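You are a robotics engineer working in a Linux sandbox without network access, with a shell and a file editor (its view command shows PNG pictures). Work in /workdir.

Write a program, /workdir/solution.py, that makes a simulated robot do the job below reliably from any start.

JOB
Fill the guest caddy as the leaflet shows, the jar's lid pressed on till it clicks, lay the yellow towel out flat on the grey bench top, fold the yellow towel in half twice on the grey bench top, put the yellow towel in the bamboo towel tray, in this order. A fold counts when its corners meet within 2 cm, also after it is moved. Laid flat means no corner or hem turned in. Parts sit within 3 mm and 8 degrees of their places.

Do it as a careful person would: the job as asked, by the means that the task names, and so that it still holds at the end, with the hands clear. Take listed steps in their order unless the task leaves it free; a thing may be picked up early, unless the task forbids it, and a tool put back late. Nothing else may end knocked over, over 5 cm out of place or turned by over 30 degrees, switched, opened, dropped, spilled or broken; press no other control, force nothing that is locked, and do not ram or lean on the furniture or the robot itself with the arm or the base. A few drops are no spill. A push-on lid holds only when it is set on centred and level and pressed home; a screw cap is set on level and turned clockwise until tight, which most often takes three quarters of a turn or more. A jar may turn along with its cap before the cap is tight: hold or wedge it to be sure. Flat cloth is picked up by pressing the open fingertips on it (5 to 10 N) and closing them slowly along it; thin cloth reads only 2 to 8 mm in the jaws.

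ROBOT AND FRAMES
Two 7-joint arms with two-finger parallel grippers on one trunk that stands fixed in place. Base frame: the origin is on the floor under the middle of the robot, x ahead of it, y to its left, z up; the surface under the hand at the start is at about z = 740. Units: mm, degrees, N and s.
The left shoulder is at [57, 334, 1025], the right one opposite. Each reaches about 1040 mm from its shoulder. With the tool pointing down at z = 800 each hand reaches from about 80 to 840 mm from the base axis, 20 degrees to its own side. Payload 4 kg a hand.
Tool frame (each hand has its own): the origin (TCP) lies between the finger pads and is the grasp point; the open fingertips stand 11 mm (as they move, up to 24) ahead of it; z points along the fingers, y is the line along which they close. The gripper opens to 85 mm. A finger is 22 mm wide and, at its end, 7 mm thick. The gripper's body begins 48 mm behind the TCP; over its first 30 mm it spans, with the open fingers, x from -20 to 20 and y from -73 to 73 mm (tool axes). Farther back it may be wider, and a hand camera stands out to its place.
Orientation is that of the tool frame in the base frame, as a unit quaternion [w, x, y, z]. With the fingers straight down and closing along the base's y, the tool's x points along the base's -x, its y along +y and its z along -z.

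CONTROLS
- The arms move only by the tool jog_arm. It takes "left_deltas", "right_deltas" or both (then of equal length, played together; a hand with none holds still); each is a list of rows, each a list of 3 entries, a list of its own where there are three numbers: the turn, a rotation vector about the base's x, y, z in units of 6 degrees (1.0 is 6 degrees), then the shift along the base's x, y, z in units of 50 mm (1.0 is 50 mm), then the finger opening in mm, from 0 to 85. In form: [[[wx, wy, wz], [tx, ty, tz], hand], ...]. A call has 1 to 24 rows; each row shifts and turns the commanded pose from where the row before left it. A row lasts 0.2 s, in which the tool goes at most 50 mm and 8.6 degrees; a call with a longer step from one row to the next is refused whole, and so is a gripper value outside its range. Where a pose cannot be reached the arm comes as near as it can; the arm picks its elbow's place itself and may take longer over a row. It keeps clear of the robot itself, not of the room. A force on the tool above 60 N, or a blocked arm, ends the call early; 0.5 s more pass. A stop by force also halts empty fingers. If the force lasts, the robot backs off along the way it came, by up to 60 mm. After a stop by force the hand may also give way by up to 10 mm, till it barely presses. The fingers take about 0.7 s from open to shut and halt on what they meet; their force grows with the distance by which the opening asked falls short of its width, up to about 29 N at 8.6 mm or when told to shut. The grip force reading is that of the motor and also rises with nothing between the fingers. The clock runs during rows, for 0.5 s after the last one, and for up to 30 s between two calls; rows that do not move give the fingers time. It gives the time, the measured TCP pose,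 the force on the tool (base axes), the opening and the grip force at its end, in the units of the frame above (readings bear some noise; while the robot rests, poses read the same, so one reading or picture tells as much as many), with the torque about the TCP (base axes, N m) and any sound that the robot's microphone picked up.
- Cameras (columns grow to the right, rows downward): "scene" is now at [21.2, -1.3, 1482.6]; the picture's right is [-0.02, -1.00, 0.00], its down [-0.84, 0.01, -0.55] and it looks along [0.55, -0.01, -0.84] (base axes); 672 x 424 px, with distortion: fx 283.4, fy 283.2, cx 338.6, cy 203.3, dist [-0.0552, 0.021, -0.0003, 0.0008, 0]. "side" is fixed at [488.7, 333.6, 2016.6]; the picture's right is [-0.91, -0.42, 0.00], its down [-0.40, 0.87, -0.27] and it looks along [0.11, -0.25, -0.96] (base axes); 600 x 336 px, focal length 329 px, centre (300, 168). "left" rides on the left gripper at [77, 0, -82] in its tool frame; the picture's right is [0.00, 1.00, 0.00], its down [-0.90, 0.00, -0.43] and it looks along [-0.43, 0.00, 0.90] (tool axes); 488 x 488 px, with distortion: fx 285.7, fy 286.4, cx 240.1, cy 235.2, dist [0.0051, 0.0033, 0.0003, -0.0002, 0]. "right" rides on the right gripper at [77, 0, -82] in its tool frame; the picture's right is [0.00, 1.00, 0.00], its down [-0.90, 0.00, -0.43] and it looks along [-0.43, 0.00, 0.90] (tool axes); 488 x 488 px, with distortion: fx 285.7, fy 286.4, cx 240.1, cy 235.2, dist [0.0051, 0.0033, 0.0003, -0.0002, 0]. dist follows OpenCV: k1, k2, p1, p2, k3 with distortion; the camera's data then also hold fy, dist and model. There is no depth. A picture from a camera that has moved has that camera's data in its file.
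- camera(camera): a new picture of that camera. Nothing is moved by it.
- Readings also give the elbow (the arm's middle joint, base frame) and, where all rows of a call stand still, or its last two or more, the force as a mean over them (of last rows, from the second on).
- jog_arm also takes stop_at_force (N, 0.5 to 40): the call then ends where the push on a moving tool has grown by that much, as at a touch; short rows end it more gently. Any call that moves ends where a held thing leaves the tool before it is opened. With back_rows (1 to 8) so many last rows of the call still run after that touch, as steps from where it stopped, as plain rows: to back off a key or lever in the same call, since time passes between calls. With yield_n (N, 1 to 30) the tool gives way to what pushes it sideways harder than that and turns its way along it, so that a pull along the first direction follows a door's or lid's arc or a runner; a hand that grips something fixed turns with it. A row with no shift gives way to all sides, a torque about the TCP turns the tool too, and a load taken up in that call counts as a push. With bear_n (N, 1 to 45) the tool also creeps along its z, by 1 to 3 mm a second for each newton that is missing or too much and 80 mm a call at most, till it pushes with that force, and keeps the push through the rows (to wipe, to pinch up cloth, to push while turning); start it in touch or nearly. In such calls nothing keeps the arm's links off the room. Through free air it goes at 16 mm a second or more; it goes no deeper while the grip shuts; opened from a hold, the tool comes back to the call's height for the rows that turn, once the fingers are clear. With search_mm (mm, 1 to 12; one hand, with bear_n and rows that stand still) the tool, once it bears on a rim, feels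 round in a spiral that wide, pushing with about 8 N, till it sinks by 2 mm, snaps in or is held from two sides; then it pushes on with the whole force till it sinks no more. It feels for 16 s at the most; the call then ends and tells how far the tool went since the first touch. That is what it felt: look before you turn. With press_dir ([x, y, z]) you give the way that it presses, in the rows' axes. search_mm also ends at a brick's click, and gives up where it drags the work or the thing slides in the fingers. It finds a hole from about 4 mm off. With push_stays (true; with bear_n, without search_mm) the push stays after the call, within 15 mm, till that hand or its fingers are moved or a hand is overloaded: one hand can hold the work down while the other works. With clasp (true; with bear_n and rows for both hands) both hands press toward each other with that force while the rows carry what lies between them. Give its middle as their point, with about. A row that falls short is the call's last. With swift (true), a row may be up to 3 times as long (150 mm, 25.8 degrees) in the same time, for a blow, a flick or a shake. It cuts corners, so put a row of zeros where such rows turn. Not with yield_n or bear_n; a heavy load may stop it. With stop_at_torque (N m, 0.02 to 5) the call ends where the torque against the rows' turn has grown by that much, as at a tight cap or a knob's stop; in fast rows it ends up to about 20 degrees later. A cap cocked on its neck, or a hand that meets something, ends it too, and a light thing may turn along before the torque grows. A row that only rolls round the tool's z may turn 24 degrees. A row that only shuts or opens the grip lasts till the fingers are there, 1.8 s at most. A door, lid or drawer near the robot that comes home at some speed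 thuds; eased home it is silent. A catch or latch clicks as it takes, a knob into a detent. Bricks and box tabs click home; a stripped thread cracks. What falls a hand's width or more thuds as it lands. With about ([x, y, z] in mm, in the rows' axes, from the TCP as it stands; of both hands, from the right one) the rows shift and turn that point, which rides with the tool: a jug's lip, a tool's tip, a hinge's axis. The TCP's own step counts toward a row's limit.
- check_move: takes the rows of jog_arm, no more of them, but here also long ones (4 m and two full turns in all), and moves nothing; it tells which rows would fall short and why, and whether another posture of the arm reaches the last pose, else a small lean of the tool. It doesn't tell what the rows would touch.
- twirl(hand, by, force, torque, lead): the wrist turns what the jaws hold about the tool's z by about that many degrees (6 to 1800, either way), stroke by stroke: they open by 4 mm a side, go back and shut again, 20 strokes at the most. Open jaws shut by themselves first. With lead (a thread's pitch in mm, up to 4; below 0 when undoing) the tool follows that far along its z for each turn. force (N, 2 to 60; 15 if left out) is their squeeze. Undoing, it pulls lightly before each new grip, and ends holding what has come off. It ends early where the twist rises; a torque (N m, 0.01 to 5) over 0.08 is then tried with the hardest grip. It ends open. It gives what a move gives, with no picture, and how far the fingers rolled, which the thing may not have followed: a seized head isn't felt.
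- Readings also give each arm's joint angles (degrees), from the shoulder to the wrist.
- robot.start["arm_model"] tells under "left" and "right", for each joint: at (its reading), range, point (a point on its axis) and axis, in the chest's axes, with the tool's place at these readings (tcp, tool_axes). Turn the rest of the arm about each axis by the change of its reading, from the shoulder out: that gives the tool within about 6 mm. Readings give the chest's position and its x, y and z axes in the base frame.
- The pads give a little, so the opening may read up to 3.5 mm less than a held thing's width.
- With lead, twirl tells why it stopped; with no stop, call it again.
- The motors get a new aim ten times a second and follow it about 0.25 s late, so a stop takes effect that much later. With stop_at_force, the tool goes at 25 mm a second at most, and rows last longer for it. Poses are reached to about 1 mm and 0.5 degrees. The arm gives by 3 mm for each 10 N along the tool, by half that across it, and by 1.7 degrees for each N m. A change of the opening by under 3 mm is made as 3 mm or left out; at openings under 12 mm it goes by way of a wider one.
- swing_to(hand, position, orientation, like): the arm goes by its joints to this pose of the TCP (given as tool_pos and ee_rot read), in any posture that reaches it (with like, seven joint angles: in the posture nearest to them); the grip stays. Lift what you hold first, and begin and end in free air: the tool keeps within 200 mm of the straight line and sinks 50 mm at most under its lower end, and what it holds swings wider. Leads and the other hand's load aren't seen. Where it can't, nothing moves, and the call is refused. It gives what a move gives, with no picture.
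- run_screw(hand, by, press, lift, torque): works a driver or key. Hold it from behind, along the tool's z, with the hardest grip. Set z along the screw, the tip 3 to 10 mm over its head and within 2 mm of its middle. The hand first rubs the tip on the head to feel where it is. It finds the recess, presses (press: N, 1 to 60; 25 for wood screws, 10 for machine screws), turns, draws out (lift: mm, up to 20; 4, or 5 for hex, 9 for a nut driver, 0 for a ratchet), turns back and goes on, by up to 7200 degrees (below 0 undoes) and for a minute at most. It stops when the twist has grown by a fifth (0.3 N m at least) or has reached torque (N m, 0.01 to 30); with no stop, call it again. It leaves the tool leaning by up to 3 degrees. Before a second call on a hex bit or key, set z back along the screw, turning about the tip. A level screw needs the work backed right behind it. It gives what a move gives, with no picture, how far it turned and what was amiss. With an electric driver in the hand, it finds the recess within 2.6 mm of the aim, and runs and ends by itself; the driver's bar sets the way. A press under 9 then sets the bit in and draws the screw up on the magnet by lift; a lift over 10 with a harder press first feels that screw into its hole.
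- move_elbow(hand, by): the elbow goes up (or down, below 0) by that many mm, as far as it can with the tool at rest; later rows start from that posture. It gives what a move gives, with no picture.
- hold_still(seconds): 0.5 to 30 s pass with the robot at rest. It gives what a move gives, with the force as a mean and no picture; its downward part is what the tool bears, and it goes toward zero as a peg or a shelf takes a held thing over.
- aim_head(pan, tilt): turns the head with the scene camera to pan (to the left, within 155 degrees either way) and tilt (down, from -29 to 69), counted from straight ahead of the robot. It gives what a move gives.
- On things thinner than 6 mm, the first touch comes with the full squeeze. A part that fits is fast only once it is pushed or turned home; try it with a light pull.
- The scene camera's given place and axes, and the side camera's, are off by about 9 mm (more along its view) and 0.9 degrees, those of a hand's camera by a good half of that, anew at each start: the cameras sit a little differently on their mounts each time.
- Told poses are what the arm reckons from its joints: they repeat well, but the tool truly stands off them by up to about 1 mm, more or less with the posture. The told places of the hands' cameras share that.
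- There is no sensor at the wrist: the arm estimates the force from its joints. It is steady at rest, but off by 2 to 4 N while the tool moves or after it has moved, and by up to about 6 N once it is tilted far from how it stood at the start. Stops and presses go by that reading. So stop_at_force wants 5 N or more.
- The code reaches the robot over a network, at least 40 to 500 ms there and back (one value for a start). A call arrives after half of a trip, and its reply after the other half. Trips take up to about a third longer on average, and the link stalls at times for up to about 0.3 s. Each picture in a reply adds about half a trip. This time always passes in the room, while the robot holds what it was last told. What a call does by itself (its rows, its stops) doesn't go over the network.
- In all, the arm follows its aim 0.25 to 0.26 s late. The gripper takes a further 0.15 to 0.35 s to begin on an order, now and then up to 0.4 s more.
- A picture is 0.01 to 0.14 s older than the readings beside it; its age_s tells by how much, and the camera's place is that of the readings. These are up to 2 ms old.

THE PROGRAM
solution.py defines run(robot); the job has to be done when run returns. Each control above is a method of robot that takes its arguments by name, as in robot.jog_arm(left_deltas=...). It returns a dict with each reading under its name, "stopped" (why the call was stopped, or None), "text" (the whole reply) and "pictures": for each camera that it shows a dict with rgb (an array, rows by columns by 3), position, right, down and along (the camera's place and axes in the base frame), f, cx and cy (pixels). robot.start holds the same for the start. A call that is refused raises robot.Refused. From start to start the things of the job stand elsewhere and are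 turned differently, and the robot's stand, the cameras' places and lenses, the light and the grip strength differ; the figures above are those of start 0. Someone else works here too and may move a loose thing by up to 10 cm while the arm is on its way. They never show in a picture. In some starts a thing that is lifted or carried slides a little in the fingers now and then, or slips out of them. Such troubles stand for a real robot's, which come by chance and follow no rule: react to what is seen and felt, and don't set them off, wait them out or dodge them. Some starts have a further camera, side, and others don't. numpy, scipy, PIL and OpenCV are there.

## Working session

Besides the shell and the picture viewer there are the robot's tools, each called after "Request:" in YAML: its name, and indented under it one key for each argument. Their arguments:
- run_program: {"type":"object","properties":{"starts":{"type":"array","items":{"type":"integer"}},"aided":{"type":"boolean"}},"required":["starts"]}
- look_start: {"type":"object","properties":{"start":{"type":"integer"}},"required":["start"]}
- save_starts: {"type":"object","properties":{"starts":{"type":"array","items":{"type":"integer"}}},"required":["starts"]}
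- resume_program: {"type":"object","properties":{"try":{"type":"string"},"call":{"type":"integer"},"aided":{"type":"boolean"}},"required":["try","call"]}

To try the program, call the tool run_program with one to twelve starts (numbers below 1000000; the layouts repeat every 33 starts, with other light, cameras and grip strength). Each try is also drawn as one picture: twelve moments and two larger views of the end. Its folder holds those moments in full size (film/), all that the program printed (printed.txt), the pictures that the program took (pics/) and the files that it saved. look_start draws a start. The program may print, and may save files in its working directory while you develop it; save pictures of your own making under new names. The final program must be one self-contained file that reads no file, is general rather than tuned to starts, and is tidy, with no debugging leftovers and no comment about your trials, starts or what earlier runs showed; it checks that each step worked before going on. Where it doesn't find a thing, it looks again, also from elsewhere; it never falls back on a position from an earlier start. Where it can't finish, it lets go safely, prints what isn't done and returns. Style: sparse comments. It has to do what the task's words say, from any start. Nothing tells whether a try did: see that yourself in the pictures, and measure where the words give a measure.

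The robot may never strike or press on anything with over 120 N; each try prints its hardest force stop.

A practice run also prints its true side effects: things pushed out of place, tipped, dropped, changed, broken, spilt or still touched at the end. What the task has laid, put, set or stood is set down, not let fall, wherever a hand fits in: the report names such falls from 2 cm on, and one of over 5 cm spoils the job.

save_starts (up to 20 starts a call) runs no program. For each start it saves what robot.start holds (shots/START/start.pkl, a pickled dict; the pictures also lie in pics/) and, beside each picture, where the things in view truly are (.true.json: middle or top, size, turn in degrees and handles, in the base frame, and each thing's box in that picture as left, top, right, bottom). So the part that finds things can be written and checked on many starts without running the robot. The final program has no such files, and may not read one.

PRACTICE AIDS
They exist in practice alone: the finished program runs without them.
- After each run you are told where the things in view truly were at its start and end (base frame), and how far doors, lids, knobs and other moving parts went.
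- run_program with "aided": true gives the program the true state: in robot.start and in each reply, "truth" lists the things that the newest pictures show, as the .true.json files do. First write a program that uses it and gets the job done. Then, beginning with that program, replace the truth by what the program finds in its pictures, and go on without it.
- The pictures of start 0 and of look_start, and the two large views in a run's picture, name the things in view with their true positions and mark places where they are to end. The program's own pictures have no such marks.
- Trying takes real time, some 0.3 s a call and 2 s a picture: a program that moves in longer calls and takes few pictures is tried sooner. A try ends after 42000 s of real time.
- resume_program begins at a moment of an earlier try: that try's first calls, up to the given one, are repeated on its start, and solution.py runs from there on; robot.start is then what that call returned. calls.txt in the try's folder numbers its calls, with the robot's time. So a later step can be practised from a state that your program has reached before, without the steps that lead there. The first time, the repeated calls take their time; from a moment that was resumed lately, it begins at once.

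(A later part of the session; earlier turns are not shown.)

```bash
cd /workdir; ls; wc -l dev/p*.py; cat dev/p55_towel.py
```

```text
__pycache__
dev
pics
runs
shots
solution.py
start0
toy
v
   508 dev/p10_core.py
   144 dev/p20_vision.py
    21 dev/p25_bench.py
   261 dev/p30_parts.py
   428 dev/p35_caddy.py
   160 dev/p40_outline.py
   191 dev/p50_cloth.py
   403 dev/p55_towel.py
    25 dev/p90_main.py
    17 dev/pick.py
     6 dev/prof.py
  2164 total


# ---------------------------------------------------------------- the towel

PATIENCE = 1300.0
HEM_RANGE = 35.0, 140.0
SKEW, BERTH_YAW = 39.0, -36.0
HALVED_DEPTH, SHORTFALL = 198.0, 24.0


class TowelWork(Fingers):
    def __init__(self, rig, caddy):
        super().__init__(rig)
        self.caddy, (self.left, self.right) = caddy, rig.hands
        self.tray = self.lane = self.tip = None
        rig.obstacles = [(FULL_CADDY, caddy)]

    @property
    def bench(self):
        return self.rig.bench

    def at(self, x, y):
        """A point so far in from the bench's front edge and to the left of the free lane's middle."""
        return vec(self.bench.front + x, self.lane + y)

    # ---- looking

    def find_tray(self):
        places = [self.bench.at(*place) for place in ((420, -420), (300, -380), (400, -250))]
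        for place in ([self.tray.p] if self.tray else []) + places:
            view = self.right.look_at(place, -40, 0, 400)
            sighting = search(BAMBOO, [view], standing(0, 0, self.bench.z))
            report("tray", BAMBOO, sighting)
            if sighting.good and sighting.seen > 0.8:
                self.tray = standing(*sighting.pose.p, wrap(sighting.pose.yaw, 180))
                return view
        raise Trouble("the towel tray was not found")

    def prepare(self):
        """Finds the tray and picks the lane between it and the caddy."""
        self.left.park()
        view = self.find_tray()
        low, high = self.tray.apply(BAMBOO.points)[:, 1].max(), self.caddy.apply(CADDY.points)[:, 1].min()
        self.lane = min((low + high) / 2, low + TOWEL_SHORT / 2 + 60)
        self.rig.resurvey([view, self.glance(self.right, self.at(280, 15), -90, 470)])

    def glance(self, hand, centre, yaw, height):
        eye = vec(centre, self.bench.z + height)
        poses = [hand.eased(Pose(eye + back * unit(self.at(250, 0) - centre) @ np.eye(2, 3) - 15 * toward(yaw), facing(yaw + aside, -8)))
                 for back in (0, 70, 140) for aside in (0, 25, -25, 50, -50)]
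        hand.travel(next((pose for pose in poses if hand.route(pose)[0] < 6), poses[0]), grip=85)
        view = hand.look()
        view.hide(self.caddy.apply(FULL_CADDY.solids[1]))
        return view

    def survey(self, hand, centre, yaw, height, thickness=3.0, whole=True, hidden=None):
        """The towel's outline; more pictures are taken where it is missing or runs out of sight."""
        views, elsewhere = [], [self.at(*place) for place in ((380, 100), (200, -200), (150, 200))]
        while True:
            views.append(self.glance(hand, centre, yaw, height))
            if hidden is not None:
                views[-1].hide(hidden, 6)
            outline = see_towel(views, self.bench, self.bench.z + thickness, [self.tray.apply(BAMBOO.points), self.caddy.apply(FULL_CADDY.points)])
            note(views[-1], outline)
            if outline is None:
                if not elsewhere:
                    raise Trouble("the towel was not found")
                centre, height = elsewhere.pop(0), 400
            elif whole and outline.blind.any() and len(views) < 3:
                centre = (outline.rim[outline.blind].mean(0) * 2 + outline.middle) / 3
            else:
                return outline

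    def measure(self, centre, yaw, height, thickness):
        """The outline of a folded towel that lies clear of the tray."""
        return self.survey(self.right, centre, yaw, height, thickness, whole=False, hidden=self.tray.apply(BAMBOO.points))

    # ---- laying it flat

    def abreast(self, stations, span, inward, y=0.0):
        """A path for two corners side by side; inward is the left one's, and the right one's mirrors it."""
        return lambda hold: [hold.pinch.spot(self.at(x, y + hold.hand.side * (span + more) / 2), height, hold.hand.side * inward)
                             for x, height, more in stations]

    @staticmethod
    def on_corner(corner, creased):
        """The pinches that may take a corner, best first."""
        sides = (-1, 1) if norm(corner.sides[0]) > min(60, norm(corner.sides[1])) else (1, -1)
        return [Pinch.across(corner)] * creased + [Pinch.on_hem(corner, side) for side in sides]

    def take_corner(self, hand, path, corners):
        try:
            self.pinch(path, *[{hand: pinch} for corner in corners for pinch in self.on_corner(corner, True)], tries=1)
        except Missed:
            self.release(hand)
            self.pinch(path, *[{hand: pinch} for corner in corners for pinch in self.on_corner(corner, False)])

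    def trail(self, corners):
        """Lifts the towel by one of the corners and lays it in a line behind the right hand; gives the opposite corner."""
        end = vec(self.bench.front + 100, self.bench.middle - 470)
        lines = [heading(self.bench.at(x, 0)[:2] - end) for x in range(150, 400, 20)]
        line = max(lines, key=lambda line: min(norm(end + 540 * flat(line) - self.caddy.p[:2]), 190) + line / 90)

        def path(hold):
            return [Spot(hold.pinch.p, 150, hold.pinch.along),
                    *[hold.pinch.spot(end + run * flat(line), height, line) for run, height in ((490, 500), (255, 255), (30, 30), (0, 14))]]

        self.take_corner(self.right, path, corners)
        for again in (False, True):
            self.carry(path, slice(again, 2), step=40)
            if again:
                self.shake(45 * Z)
            self.rig.wait(1)
            self.carry(path, slice(2, None))
            held, seen = self.holds[self.right].place, self.survey(self.left, end + 390 * flat(line), 70, 330, whole=False)
            tip = max(seen.corners, key=lambda c: norm(c.p - held), default=None)
            report("tip", tip and (tip.p, round(tip.angle), round(norm(tip.p - held))))
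            if tip and norm(tip.p - held) > 380:
                return tip
            self.tip = tip and tip.p
            self.left.park()
        raise Trouble("the towel was not held by a corner")

    def lay_diagonal(self, tip):
        """With one corner held, takes the opposite one and lays the diagonal so that the other two show."""
        span = np.hypot(TOWEL_SHORT, TOWEL_LONG) - 12
        path = self.abreast([(220, 200, -20), (280, 310, -15), (280, 310, 0), (440, 270, 0), (400, 205, 0), (300, 170, 0),
                             (230, 150, 0), (100, 35, 0), (70, 14, 0)], span, -90, -20)
        self.take_corner(self.left, path, [tip])
        self.carry(path, slice(2))
        self.carry(self.abreast([(280, 310, 45)], span, -90, -20), step=3, stop_at_force=5)
        report("span", norm(self.holds[self.left].place - self.holds[self.right].place))
        self.carry(path, slice(2, 3))
        self.shake(45 * Z)
        self.carry(path, slice(3, 4))
        self.rig.wait(1)
        self.carry(path, slice(4, None), step=25)

    def lay_flat(self, pinches, away, shaken=False):
        """Hangs the towel by a short hem and lays it down along the lane."""
        stations = ([(200, 200, -25), (80, 420, -15), (30, 400, -4), (65, 335, -4), (420, 60, -4), (495, 14, -4)] if away else
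                    [(250, 220, -25), (470, 410, -15), (505, 395, -4), (475, 335, -4), (125, 60, -4), (55, 14, -4)])
        path = self.abreast(stations, TOWEL_SHORT, -135 if away else -45)
        self.pinch(path, pinches)
        self.carry(path, slice(2))
        if shaken:
            self.shake(35 * Z)
        self.carry(path, slice(2, 3))
        self.rig.wait(1)
        self.carry(path, slice(3, None), step=25)
        self.release(*self.rig.hands)

    def open_up(self, outline, attempt):
        """From any heap to a towel that lies roughly flat."""
        def promise(corner):
            if self.tip is not None:
                return -norm(corner.p - self.tip)
            return norm(corner.p - outline.middle) - 2 * max(0, abs(corner.angle - 85) - 15)

        corners = sorted(outline.corners, key=promise, reverse=True)
        if not corners:
            raise Trouble("the towel shows no corner")
        first, self.tip = attempt % 2 * (self.tip is None), None
        tip = self.trail((corners[first:] + corners)[:3])
        self.tip = None
        self.lay_diagonal(tip)
        self.release(self.right)
        outline = self.survey(self.right, self.at(220, -20), -60, 400, whole=False)
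        self.lay_flat({self.right: self.on_peak(outline, self.holds[self.left].place)}, away=True)
        self.tip = self.at(100, -TOWEL_SHORT / 2)

    @staticmethod
    def on_peak(outline, held):
        """The pinch for the other end of the short hem that is held, whose tip may be tucked under."""
        peaks = [c for c in outline.corners if 215 < norm(c.p - held) < 310 and abs(c.angle - 90) < 25 and c.p[0] > held[0] + 100]
        report("peaks", [c.p - held for c in peaks])
        if peaks:
            return Pinch.on_hem(max(peaks, key=lambda c: c.p[1]), 1)
        rim = outline.rim[(np.abs(np.linalg.norm(outline.rim - held, axis=1) - 255) < 65) & (outline.rim[:, 0] > held[0] + 100)]
        if not len(rim):
            raise Trouble("no third corner showed")
        tip = rim[(rim @ flat(15)).argmax()]
        blunt = Corner(tip, heading(held - tip) + 45, 90, None)
        tucked = np.clip(275 - norm(tip - held), 0, 50)
        report("blunt", tip - held)
        return Pinch.on_hem(blunt, 1)._replace(corner=blunt._replace(p=tip + tucked * unit(tip - held)))

    def lay_again(self, hems):
        a, b = max(hems, key=lambda hem: min(norm(hem[0].sides[1]), norm(hem[1].sides[0])))
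        away, self.tip = a.p[1] < b.p[1], None
        first, second = (self.right, self.left) if away else (self.left, self.right)
        self.lay_flat({first: Pinch.on_hem(a, 1), second: Pinch.on_hem(b, -1)}, away, shaken=True)

    def smooth(self, quad):
        """Drags the towel by its near or its far corners, whichever have more room; that pulls it straight."""
        near = quad.points[:, 0].mean() > self.bench.front + np.mean(HEM_RANGE) + TOWEL_LONG / 2 - 10
        x = HEM_RANGE[0] + 24 if near else HEM_RANGE[1] + TOWEL_LONG - 24
        strokes = {}
        for hand, i in zip(self.rig.hands, (1, 2) if near else (0, 3)):
            inward = quad.corners[i].inward if quad.corners[i] else quad.yaw + 225 + 90 * i
            strokes[hand] = quad.points[i] + 34 * flat(inward), self.at(x, hand.side * (TOWEL_SHORT / 2 - 21))
        self.drag(strokes)

    def spread(self):
        """Works on the towel till it lies flat and face up in the lane; gives its corners."""
        smoothed = laid = opened = 0
        while self.rig.state["time_s"] < PATIENCE:
            self.left.park()
            outline = self.survey(self.right, self.at(280, 15), -90, 470)
            quad = outline.quad()
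            slack = np.array([TOWEL_LONG, TOWEL_SHORT] * 2) - quad.sides
            astray = quad.points.mean(0) - self.at(np.mean(HEM_RANGE) + TOWEL_LONG / 2, 0)
            report("quad", quad.points.round().astype(int).tolist(), [int(bool(c)) for c in quad.corners], round(min(quad.gap, 999)), slack.round(), astray.round(), round(quad.yaw), round(outline.area / TOWEL_LONG / TOWEL_SHORT, 2))
            nearly = outline.area > 0.84 * TOWEL_LONG * TOWEL_SHORT and quad.sides[::2].mean() > 330
            face_down = nearly and outline.face_down(quad)
            if face_down:
                self.tip = quad.points[1]
            elif (all(quad.corners) and quad.gap < 7 + smoothed and slack.max() < 4 + 1.5 * smoothed and slack.min() > -15
                  and (np.abs(astray) < [75, 30]).all() and abs(quad.yaw) < 8):
                self.tip = None
                return quad
            try:
                if nearly and not face_down and smoothed < 1 + 2 * all(quad.corners):
                    smoothed += 1
                    self.smooth(quad)
                elif outline.short_hems() and not face_down and laid < 2:
                    smoothed, laid = 0, laid + 1
                    self.lay_again(outline.short_hems())
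                else:
                    smoothed, laid, opened = 0, 0, opened + 1
                    self.open_up(outline, (opened - 1) // 2)
            except Trouble as trouble:
                report("Trouble", trouble)
                self.let_go()
        raise Trouble("the towel could not be laid flat")

    def let_go(self):
        """Lowers whatever is held onto the bench and opens the fingers."""
        full = [hold for hand, hold in self.holds.items() if hand.grip == 0 and hand.opening > THINNEST]
        if full:
            middle = np.mean([hold.place for hold in full], axis=0)
            aloft = max(hold.hand.pose.p[2] for hold in full) > self.bench.z + 80
            aside = (np.clip(middle, self.at(150, -50), self.at(250, 50)) - middle) * aloft
            self.rig.move({hold.hand: [hold.pose(Spot(hold.place + aside, 25, heading(hold.along)))] for hold in full},
                          may_stop=True, roughly=True)
        if self.holds:
            self.release(*self.holds)

    # ---- folding

    def first_fold(self, quad, berth):
        """Pinches and path that lift the towel by its middle and lay it down halved, with its hems at the berth.

        The skew of the pinches sets the upper leaf a little to the left, which the second fold takes back."""
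        left, right = quad.points[:2].mean(0), quad.points[2:].mean(0)
        across = unit(left - right)
        yaw, half = heading(across) - 90, norm(left - right) / 2 - 13
        pinches = {hand: Pinch(middle - 15 * hand.side * across, yaw + SKEW, 3, 56, follow=False)
                   for hand, middle in zip(self.rig.hands, (left, right))}
        stations = ((-25, 205, 65, 14), (-25, 175, 65, 14), (35, 160, 65, 6), (75, 140, 65, 0), (115, 85, 50, 0), (177, 14, 35, 0),
                    (197, 22, 35, 0), (217, 60, 35, 0))

        def path(hold):
            side = hold.hand.side * half
            between = (hold.pinch.p - side * across + berth.p[:2]) / 2 + side * flat((yaw + berth.yaw) / 2 + 90)
            return [Spot(hold.pinch.p, 70, yaw), Spot(hold.pinch.p, 205, yaw), Spot(between, 215, (yaw + berth.yaw) / 2, 30),
                    *[Spot(berth.apply([ahead, 0, 0])[:2] + side * flat(berth.yaw + lag + 90), height, berth.yaw + lag, tilt)
                      for ahead, height, tilt, lag in stations]]

        return pinches, path

    def second_fold(self, start, goal):
        """Pinches and path that carry the near right corner, and the edge behind it, over onto the goal."""
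        along = heading(goal - start)
        ahead, behind = flat(along), flat(along - 90)
        manners = {self.left: (15, 0, 48), self.right: (HALVED_DEPTH - 30, 8, 35)}
        pinches = {hand: Pinch(start + 32 * ahead + inset * behind, along, 6, 78, 5) for hand, (inset, _, _) in manners.items()}
        stations = (220, 35, 0, 0), (158, 100, 0, 0), (128, 92, 0.8, 0), (82, 45, 1, -3), (70, 20, 1, -3), (38, 170, 0.4, -3)

        def path(hold):
            inset, higher, lean = manners[hold.hand]
            return [Spot(goal - short * ahead + (inset + aside) * behind, height + higher, along, tilt * lean)
                    for short, height, tilt, aside in stations]

        return pinches, path

    def halve(self, quad):
        """Makes the first fold; gives the left and the right end of the hems."""
        berth = standing(*self.bench.at(135, -125), BERTH_YAW)
        pinches, path = self.first_fold(quad, berth)
        self.pinch(path, pinches)
        self.carry(path, slice(4), step=30)
        self.rig.wait(1)
        self.carry(path, slice(4, 9), step=16)
        self.rig.play({hand: [(hand.pose, 24)] for hand in pinches})
        self.carry(path, slice(9, None), step=15)
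        self.withdraw(*pinches)
        self.left.park()
        outline = self.measure(berth.apply([95, 0, 0])[:2], BERTH_YAW - 90, 330, 7)
        halved = outline.quad(BERTH_YAW)
        end, start = outline.span(halved.yaw)
        show("fold1", halved)
        report("span", end, start, round(norm(end - start), 1), quad.sides[1::2])
        if np.abs(halved.sides[::2] - HALVED_DEPTH - 4).max() > 22 or abs(norm(end - start) - quad.sides[1::2].mean()) > 28:
            raise Trouble("the first fold went wrong")
        return end, start

    def left_edge(self, end, ahead):
        """The hems' left end, which creeps while the other is lifted, from the camera right above it."""
        outline = see_towel([self.left.look()], self.bench, self.bench.z + 7, [])
        rim = outline.rim[~outline.blind & (np.linalg.norm(outline.rim - end, axis=1) < 50)] if outline else ()
        return end + ahead * (((rim - end) @ ahead).max() if len(rim) > 30 else -6)

    def quarter(self, end, start):
        """Makes the second fold; gives the corners of the folded towel."""
        ahead = unit(end - start)
        pinches, path = self.second_fold(start, end - 6 * ahead)
        self.pinch(path, pinches)
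        self.carry(path, slice(2), step=20)
        self.carry(path, slice(2, 3), step=20)
        self.carry(path, slice(3, 4), step=15)
        goal = self.left_edge(end, ahead)
        report("edge", goal, round((goal - end) @ ahead, 1))
        _, path = self.second_fold(start, goal)
        self.carry(path, slice(4, 5), step=10)
        # The leading finger stays while the other one draws back, then sweeps the turned-up edge over.
        self.rig.play({hand: [(hand.pose, 16)] for hand in pinches})
        self.rig.play({hand: [(hand.pose.shifted(-hold.along * (opening - 16) / 2), opening) for opening in (24, 36, 48, 60, 70, 70, 70)]
                       for hand, hold in self.holds.items()})
        self.rig.move({hand: [hand.eased(hand.pose.shifted(vec(run * ahead, rise))) for run, rise in ((45, 32), (70, 45))]
                       for hand in pinches}, step=8)
        self.carry(path, slice(5, None))
        self.holds.clear()
        self.left.park()
        yaw = heading(ahead) - 90
        outline = self.measure(goal - 60 * ahead + 85 * flat(yaw), yaw - 50, 230, 12)
        folded = outline.quad(yaw)
        show("fold2", folded)
        report("shortfall", round(outline.shortfall(folded)))
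        if np.abs(folded.sides - [HALVED_DEPTH + 5, TOWEL_SHORT / 2] * 2).max() > 35 or outline.shortfall(folded) > SHORTFALL:
            raise Trouble("the second fold went wrong")
        return folded

    def fold(self):
        quad = self.spread()
        score("flat")
        return self.quarter(*self.halve(quad))

    # ---- putting it away

    def bring_to_tray(self, quad):
        """Slides the folded towel in front of the tray."""
        start, goal = quad.points.mean(0), self.tray.apply([-270, 0, 0])[:2]
        goal[0] = max(goal[0], self.bench.front + 125)
        corner = vec(goal[0], min(start[1], goal[1] + 260))
        self.slide(self.right, start, quad.yaw, [((start + corner) / 2, (quad.yaw + self.tray.yaw) / 2),
                                                 *[(corner + t * (goal - corner), self.tray.yaw) for t in (0, 0.33, 0.67, 1)]], 16)
        return self.measure(goal + (10, 0), -30, 230, 12).quad(self.tray.yaw)

    def put_away(self, quad, over_rim):
        """Takes the folded towel by its far edge and draws it over the rim into the tray."""
        edge, back = quad.points[::3].mean(0), quad.yaw + 180
        stations = ((-170, 100), (-97, 115), (-42, 112), (3, 78), (42, 48), (60, 30))[2 * over_rim:]

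        def path(_):
            return [Spot(edge + 50 * flat(back), 48 + 30 * over_rim, back),
                    *[Spot(self.tray.apply([x, 0, 0])[:2], height, self.tray.yaw + 180) for x, height in stations]]

        self.pinch(path, {self.right: Pinch(edge + 25 * flat(back), back, 12 + 14 * over_rim, 66, 11)})
        self.carry(path, slice(3), step=15)
        self.carry(path, slice(3, None), step=12)
        self.release(self.right)

    def beyond_rim(self, outline):
        """How far outside the tray each point of an outline lies."""
        local = self.tray.inverse().apply(np.c_[outline.rim, np.full(len(outline.rim), self.bench.z)])[:, :2]
        report("in tray", local.min(0), local.max(0))
        return (np.abs(local) - BAMBOO.size[:2]).max(1)

    def stow(self, quad):
        over_rim = False
        self.find_tray()
        for _ in range(4):
            try:
                if not over_rim:
                    quad = self.bring_to_tray(quad)
                    show("slid", quad)
                self.put_away(quad, over_rim)
            except Trouble as trouble:
                report("Trouble", trouble)
                self.let_go()
            sighting = fit(BAMBOO, self.tray, [self.glance(self.right, self.tray.p[:2], -40, 300)], [10, 10, 0, 0, 0, 4],
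                           (16, 12, 9, 6, 4, 3, 2, 1.5))
            report("tray", BAMBOO, sighting)
            if sighting.support > 0.5:
                self.tray = sighting.pose
            outline = self.survey(self.right, self.tray.p[:2], -40, 300, 26)
            beyond = self.beyond_rim(outline)
            score("tray")
            if beyond.max() < 8:
                return
            quad, over_rim = outline.quad(self.tray.yaw), beyond.min() < 0
        raise Trouble("the towel is not all in the tray")
```

```bash
cd /workdir; cat dev/p50_cloth.py dev/p90_main.py dev/x48.py dev/x8.py dev/x40.py dev/final.py
```

```text
# ---------------------------------------------------------------- handling cloth

LEANS = {0: 0, 16: 1.6, -16: 1.6, 30: 3, -30: 3}
HOVER = 130.0
THINNEST, THICKEST = 2.2, 24.0
Spot = namedtuple("Spot", "p height along tilt", defaults=(0.0,))


class Missed(Trouble):
    """The fingers shut on nothing."""


def flat(degrees):
    return toward(degrees)[:2]


class Pinch(namedtuple("Pinch", "p along thickness opening dip follow force corner", defaults=(3.0, 52.0, 0.0, True, 10.0, None))):
    """Fingers that close on the line along, which points into the cloth; the outer one may dip to the bench beside it."""

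    @classmethod
    def on_hem(cls, corner, side):
        """A flat layer only gathers along a hem; side is -1 for the one clockwise of the corner's middle line."""
        along = corner.inward + side * corner.angle / 2
        return cls(corner.p + 31 * flat(along) + 11 * flat(along - 90 * side), along, corner=corner)

    @classmethod
    def across(cls, corner):
        """A corner that is creased already gathers across its middle line."""
        depth = np.clip(28 / np.tan(np.radians(corner.angle / 2)), 26, 60)
        return cls(corner.p + depth * flat(corner.inward), corner.inward + 90, 3, 36, 0, False, 7, corner)

    def spot(self, corner, height, inward):
        """Where the fingertips are when the pinched corner is at a place."""
        turned = inward - self.corner.inward
        return Spot(corner + turn(Z, turned)[:2, :2] @ (self.p - self.corner.p), height, self.along + turned)

    @property
    def sweep(self):
        """The hand follows its outer finger, so that the inner one keeps the rest of the towel in place."""
        return toward(self.along) * self.follow * (self.opening / 2 - 4)


class Hold:
    """A pinch, with the side that the hand faces and its lean about the closing line."""

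    def __init__(self, hand, pinch, twist, lean):
        self.hand, self.pinch, self.twist, self.lean = hand, pinch, twist, lean
        down = self.pose(Spot(pinch.p, pinch.thickness + 2, pinch.along), level=pinch.opening > 0)
        R = turn(toward(pinch.along + 90), -np.degrees(pinch.dip / (pinch.opening + 7))) @ down.R
        self.down = Pose(down.apply([0, 0, 24]) - 24 * R[:, 2] - pinch.dip / 2 * Z, R)

    def pose(self, spot, level=False):
        """The tool's pose with the fingertips at a spot; its tilt leans the wrist ahead."""
        R = turn(toward(spot.along + 90), spot.tilt) @ facing(spot.along + self.twist, self.lean)
        tips = vec(spot.p, self.hand.rig.bench.z + spot.height)
        pose = self.hand.eased(Pose(tips - 24 * R[:, 2], R), R[:, 1] if level else None)
        return pose.shifted(Z * 11 * np.abs(pose.R[2, :2]).sum())

    @property
    def place(self):
        return self.hand.pose.apply([0, 0, 24])[:2]

    @property
    def along(self):
        return self.hand.pose.R[:, 1] * -np.sign(self.twist)


class Fingers:
    """Pinches, carries and drags cloth. A path is a function that gives the spots for a hold."""

    def __init__(self, rig):
        self.rig, self.holds = rig, {}

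    def plan(self, pinches, path):
        """The cost of the best holds for the pinches, and those holds with their poses."""
        @functools.cache
        def option(hand, twist, lean):
            if hand in pinches:
                hold = Hold(hand, pinches[hand], twist, lean)
                poses = [hand.eased(hold.down.shifted(HOVER * Z)), hold.down, *map(hold.pose, path(hold))]
                strain, q, _ = hand.route(poses[0], poses[1:], heed=len(pinches) == 1)
            else:
                hold, q = self.holds[hand], hand.joints
                poses = [hand.pose, hand.pose, *map(hold.pose, path(hold))]
                track = hand.chain.follow(q, poses)
                strain = min(hand.strain(track), 9) if track else np.inf
            return strain, hold, poses, strain < 10 and [hand.chain.body(q) for q in hand.chain.stations(q, poses)]

        hands = [hand for hand in self.rig.hands[::-1] if hand in pinches or hand in self.holds]
        manners = [((twist, lean), cost) for twist in (90, -90) for lean, cost in LEANS.items()]
        choices = itertools.product(*[manners if hand in pinches else [((0, 0), 0)] for hand in hands])
        best, chosen = np.inf, None
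        for choice in sorted(choices, key=lambda choice: sum(cost for _, cost in choice)):
            cost = sum(cost for _, cost in choice)
            if cost >= best:
                break
            options = [option(hand, *manner) for hand, (manner, _) in zip(hands, choice)]
            if all(bodies for *_, bodies in options):
                gap = min(map(apart, options[0][3], options[1][3])) if len(hands) == 2 else np.inf
                cost += sum(strain for strain, *_ in options) + max(0, 30 - gap) / 5
                if gap > 12 and cost < best:
                    best, chosen = cost, [(hold, poses) for _, hold, poses, _ in options if hold.hand in pinches]
        return best, chosen

    def reach(self, path, *choices):
        """Sets the fingers down for the first choice of pinches that comes easily, else for the best one."""
        best, chosen = np.inf, None
        for rank, pinches in enumerate(choices):
            if best > 4 + 3 * rank:
                cost, holds = self.plan(pinches, path)
                if cost + 3 * rank < best:
                    best, chosen = cost + 3 * rank, holds
        if chosen is None:
            raise Trouble("the towel cannot be taken there")
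        report("plan", round(best, 1), [(h.hand.name, h.twist, h.lean, h.pinch.opening, h.pinch.p) for h, _ in chosen])
        for hold, poses in chosen:
            other = self.rig.other(hold.hand)
            if other not in self.holds and hold.hand.route(poses[0], poses[1:])[0] >= 10:
                other.park()
            hold.hand.travel(poses[0], poses[1:], grip=hold.pinch.opening)
            self.holds[hold.hand] = hold
        self.rig.move({hold.hand: [hold.down.shifted(30 * Z), hold.down] for hold, _ in chosen}, step=25)
        return [hold for hold, _ in chosen]

    def pinch(self, path, *choices, tries=2):
        holds = self.reach(path, *choices)
        steps, force = np.linspace(0, 1, 8), holds[0].pinch.force
        for attempt in range(tries):
            for hold in holds if attempt else ():
                hold.hand.shift(15 * Z, grip=10)
                hold.hand.move(hold.down.shifted(15 * Z), grip=hold.pinch.opening)
                hold.hand.move(hold.down)
            self.rig.play({hold.hand: [(hold.hand.pose, hold.pinch.opening)] * 3 for hold in holds}, bear_n=force, **PRESS)
            self.rig.play({hold.hand: [(hold.hand.pose.shifted(went * hold.pinch.sweep), hold.pinch.opening * (1 - shut))
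                                       for went, shut in zip([0, *steps, 1], [*steps, 1, 1])] for hold in holds},
                          bear_n=force, **PRESS)
            if self.rig.stopped or max(hold.hand.opening for hold in holds) > 17:
                self.rig.play({hold.hand: [(hold.hand.pose, hold.hand.opening * (1 - shut)) for shut in (*steps, 1)]
                               for hold in holds}, bear_n=force, **PRESS)
            report("pinched", [hold.hand.opening for hold in holds])
            if any(hold.hand.opening > THICKEST for hold in holds):
                self.release(*self.holds)
                raise Trouble("the pinch caught something else than the towel")
            holds = [hold for hold in holds if hold.hand.opening < THINNEST]
            if not holds:
                return
        raise Missed("the pinch caught no cloth")

    def carry(self, path, part=slice(None), step=35, **options):
        self.rig.move({hand: [hold.pose(spot) for spot in path(hold)[part]] for hand, hold in self.holds.items()},
                      step=step, **options)

    def shake(self, by):
        self.rig.play({hand: [(hand.pose.shifted(sign * by), 0) for sign in (1, -1, 1, -1, 0)] for hand in self.holds}, swift=True)

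    def release(self, *hands):
        """Undoes the pinch, so that the gathered cloth unrolls outward."""
        holds = [self.holds[hand] for hand in hands]
        ends = {hold: hold.hand.eased(hold.hand.pose.shifted(-norm(hold.pinch.sweep) * unit(hold.along * [1, 1, 0]))) for hold in holds}
        self.rig.play({hold.hand: [(hold.hand.pose.blend(end, t), 16 + t * (hold.pinch.opening - 16)) for t in np.linspace(0, 1, 6)]
                       for hold, end in ends.items()})
        self.withdraw(*hands)

    def withdraw(self, *hands):
        for hand in hands:
            self.holds.pop(hand, None)
        self.rig.move({hand: [hand.pose.shifted(30 * Z), hand.eased(hand.pose.shifted(HOVER * Z))] for hand in hands}, roughly=True)

    def drag(self, strokes, thickness=3.0):
        """Presses shut fingers on the cloth and slides it from one point to another."""
        def path(hold):
            return [Spot(p, thickness + 2, 0) for p in np.linspace(*strokes[hold.hand], 4)[1:]]

        self.reach(path, {hand: Pinch(start, 0, thickness, 0) for hand, (start, _) in strokes.items()})
        self.carry(path, step=10, bear_n=5, **PRESS)
        self.withdraw(*strokes)

    def slide(self, hand, start, along, stations, thickness):
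        """Presses open fingers on a folded cloth and slides it through stations of place and heading."""
        height = thickness - 8

        def path(_):
            return [Spot(place, height, turned) for place, turned in stations]

        hold, = self.reach(path, {hand: Pinch(start, along, thickness, 72, follow=False)})
        hand.stay(6, bear_n=7, **PRESS)
        height = hand.pose.p[2] - hold.down.p[2] + thickness + 2
        self.carry(path, step=12, bear_n=5, **PRESS)
        self.withdraw(hand)


# ---------------------------------------------------------------- the job

def run(robot):
    rig, towel = Rig(robot), None
    undone = "filling the caddy, then laying out, folding and putting away the towel"
    try:
        rig.leave_walls()
        caddy = CaddyWork(rig)
        caddy.fill()
        undone = "laying out, folding and putting away the towel"
        towel = TowelWork(rig, caddy.caddy)
        persist(towel.prepare, 2)
        folded = persist(towel.fold, 4, towel.let_go)
        undone = "putting the towel in the tray"
        towel.stow(folded)
        print("The job is done.")
    except Exception as trouble:
        print(f"Not done: {undone} ({trouble}).")
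        with contextlib.suppress(Trouble):
            if towel:
                towel.let_go()
            for hand in rig.hands:
                hand.park()
FULL=lambda s: False
CAP=400
SHORTFALL=45
DROPS={}
def inject(w):
    if START not in DROPS: return
    name,frac=DROPS[START]; ins=w.insert; done=[]
    def insert(part,transfer,held):
        if part.name==name and not done:
            done.append(1); h=w.hand; seat=spun(w.seat(part),transfer.spin_to); goal=w.lifted(seat@held.inverse(),seat); a=h.pose
            n=int(a.steps_to(goal,30,7))+2
            w.rig.play({h:[(a.blend(goal,(i+1)/n),0 if i+3<frac*n else transfer.grip.width+12) for i in range(min(n,int(frac*n)+2))]}); h.set_grip(0); print('INJECTED drop')
            raise Trouble('dropped')
        ins(part,transfer,held)
    w.insert=insert
def caddy_score():
    c=TRUTH[NAMES['caddy']]; cp=standing(*c['centre'][:2],740,c['yaw']); out=[]
    for part in PARTS:
        t=TRUTH[NAMES[part.name]]; d=cp.inverse().apply(t['centre'])-part.middle(SEATS[part][0])
        dy=wrap(t['yaw']-c['yaw'],180) if part.period else 0
        if norm(d[:2])>2.2 or abs(d[2])>1.6 or t['tilt']>3 or abs(dy)>4: out.append((part.name,d.round(1),t['tilt'],dy))
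    print('SCORE caddy t',RIG[0].state['time_s'],out or 'all in')
RIG=[]
def do_caddy(robot):
    rig=Rig(robot); RIG.append(rig); b=TRUTH['grey bench top']['top']; print('true bench',b[0]-390,b[1]+570,vars(rig.bench)); rig.leave_walls()
    w=CaddyWork(rig); inject(w)
    try: w.fill()
    except Trouble as e: print('GAVE UP',e)
    rig.picture('left'); caddy_score(); return w
@guarded
def run(robot): do_caddy(robot)
CAP=560
SHOW_TOWEL=True
def score(tag):
    t=TRUTH['yellow towel']; d=np.array(t['own_corners'],float)[:,:2]
    print('SCORE',tag,'t',RIG[0].state['time_s'],'open',t['lies_open'],'top',t['top_z'],'spread %.0f'%max(norm(a-b) for a in d for b in d),'pairs',sorted(round(norm(a-b)) for a,b in itertools.combinations(d,2))[:2],np.array(t['own_corners']).astype(int).tolist())
def show(tag,q): report(tag,q.points.round().astype(int).tolist(),q.sides.round(),round(min(q.gap,999))); score(tag)
def towel_only(robot):
    rig=Rig(robot); RIG.append(rig); rig.leave_walls(); w=CaddyWork(rig); persist(w.calibrate,3); return w
@guarded
def run(robot):
    w=do_caddy(robot) if FULL(START) else towel_only(robot)
    t=TowelWork(w.rig,w.caddy); persist(t.prepare,2); t.stow(persist(t.fold,4,t.let_go))
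FULL=lambda s: True
CAP=1000
# final.py [OUT]: the parts without their logging lines
import ast,glob,re,sys
src=''.join(open(f).read() for f in sorted(glob.glob('/workdir/dev/p[1-9][0-9]_*.py')))
def junk(n):
    if isinstance(n,ast.Expr) and isinstance(n.value,ast.Call) and getattr(n.value.func,'id','') in ('report','note','score','show'): return True
    if isinstance(n,ast.Assign) and getattr(n.targets[0],'id','')=='note': return True
    return isinstance(n,ast.For) and all(map(junk,n.body))
drop={l for n in ast.walk(ast.parse(src)) if junk(n) for l in range(n.lineno,n.end_lineno+1)}
src='\n'.join(l for i,l in enumerate(src.split('\n'),1) if i not in drop)
src=src.replace('except Trouble as trouble:','except Trouble:')
ast.parse(src); open(sys.argv[1] if len(sys.argv)>1 else '/workdir/solution.py','w').write(src); print(src.count('\n'),'lines')
```

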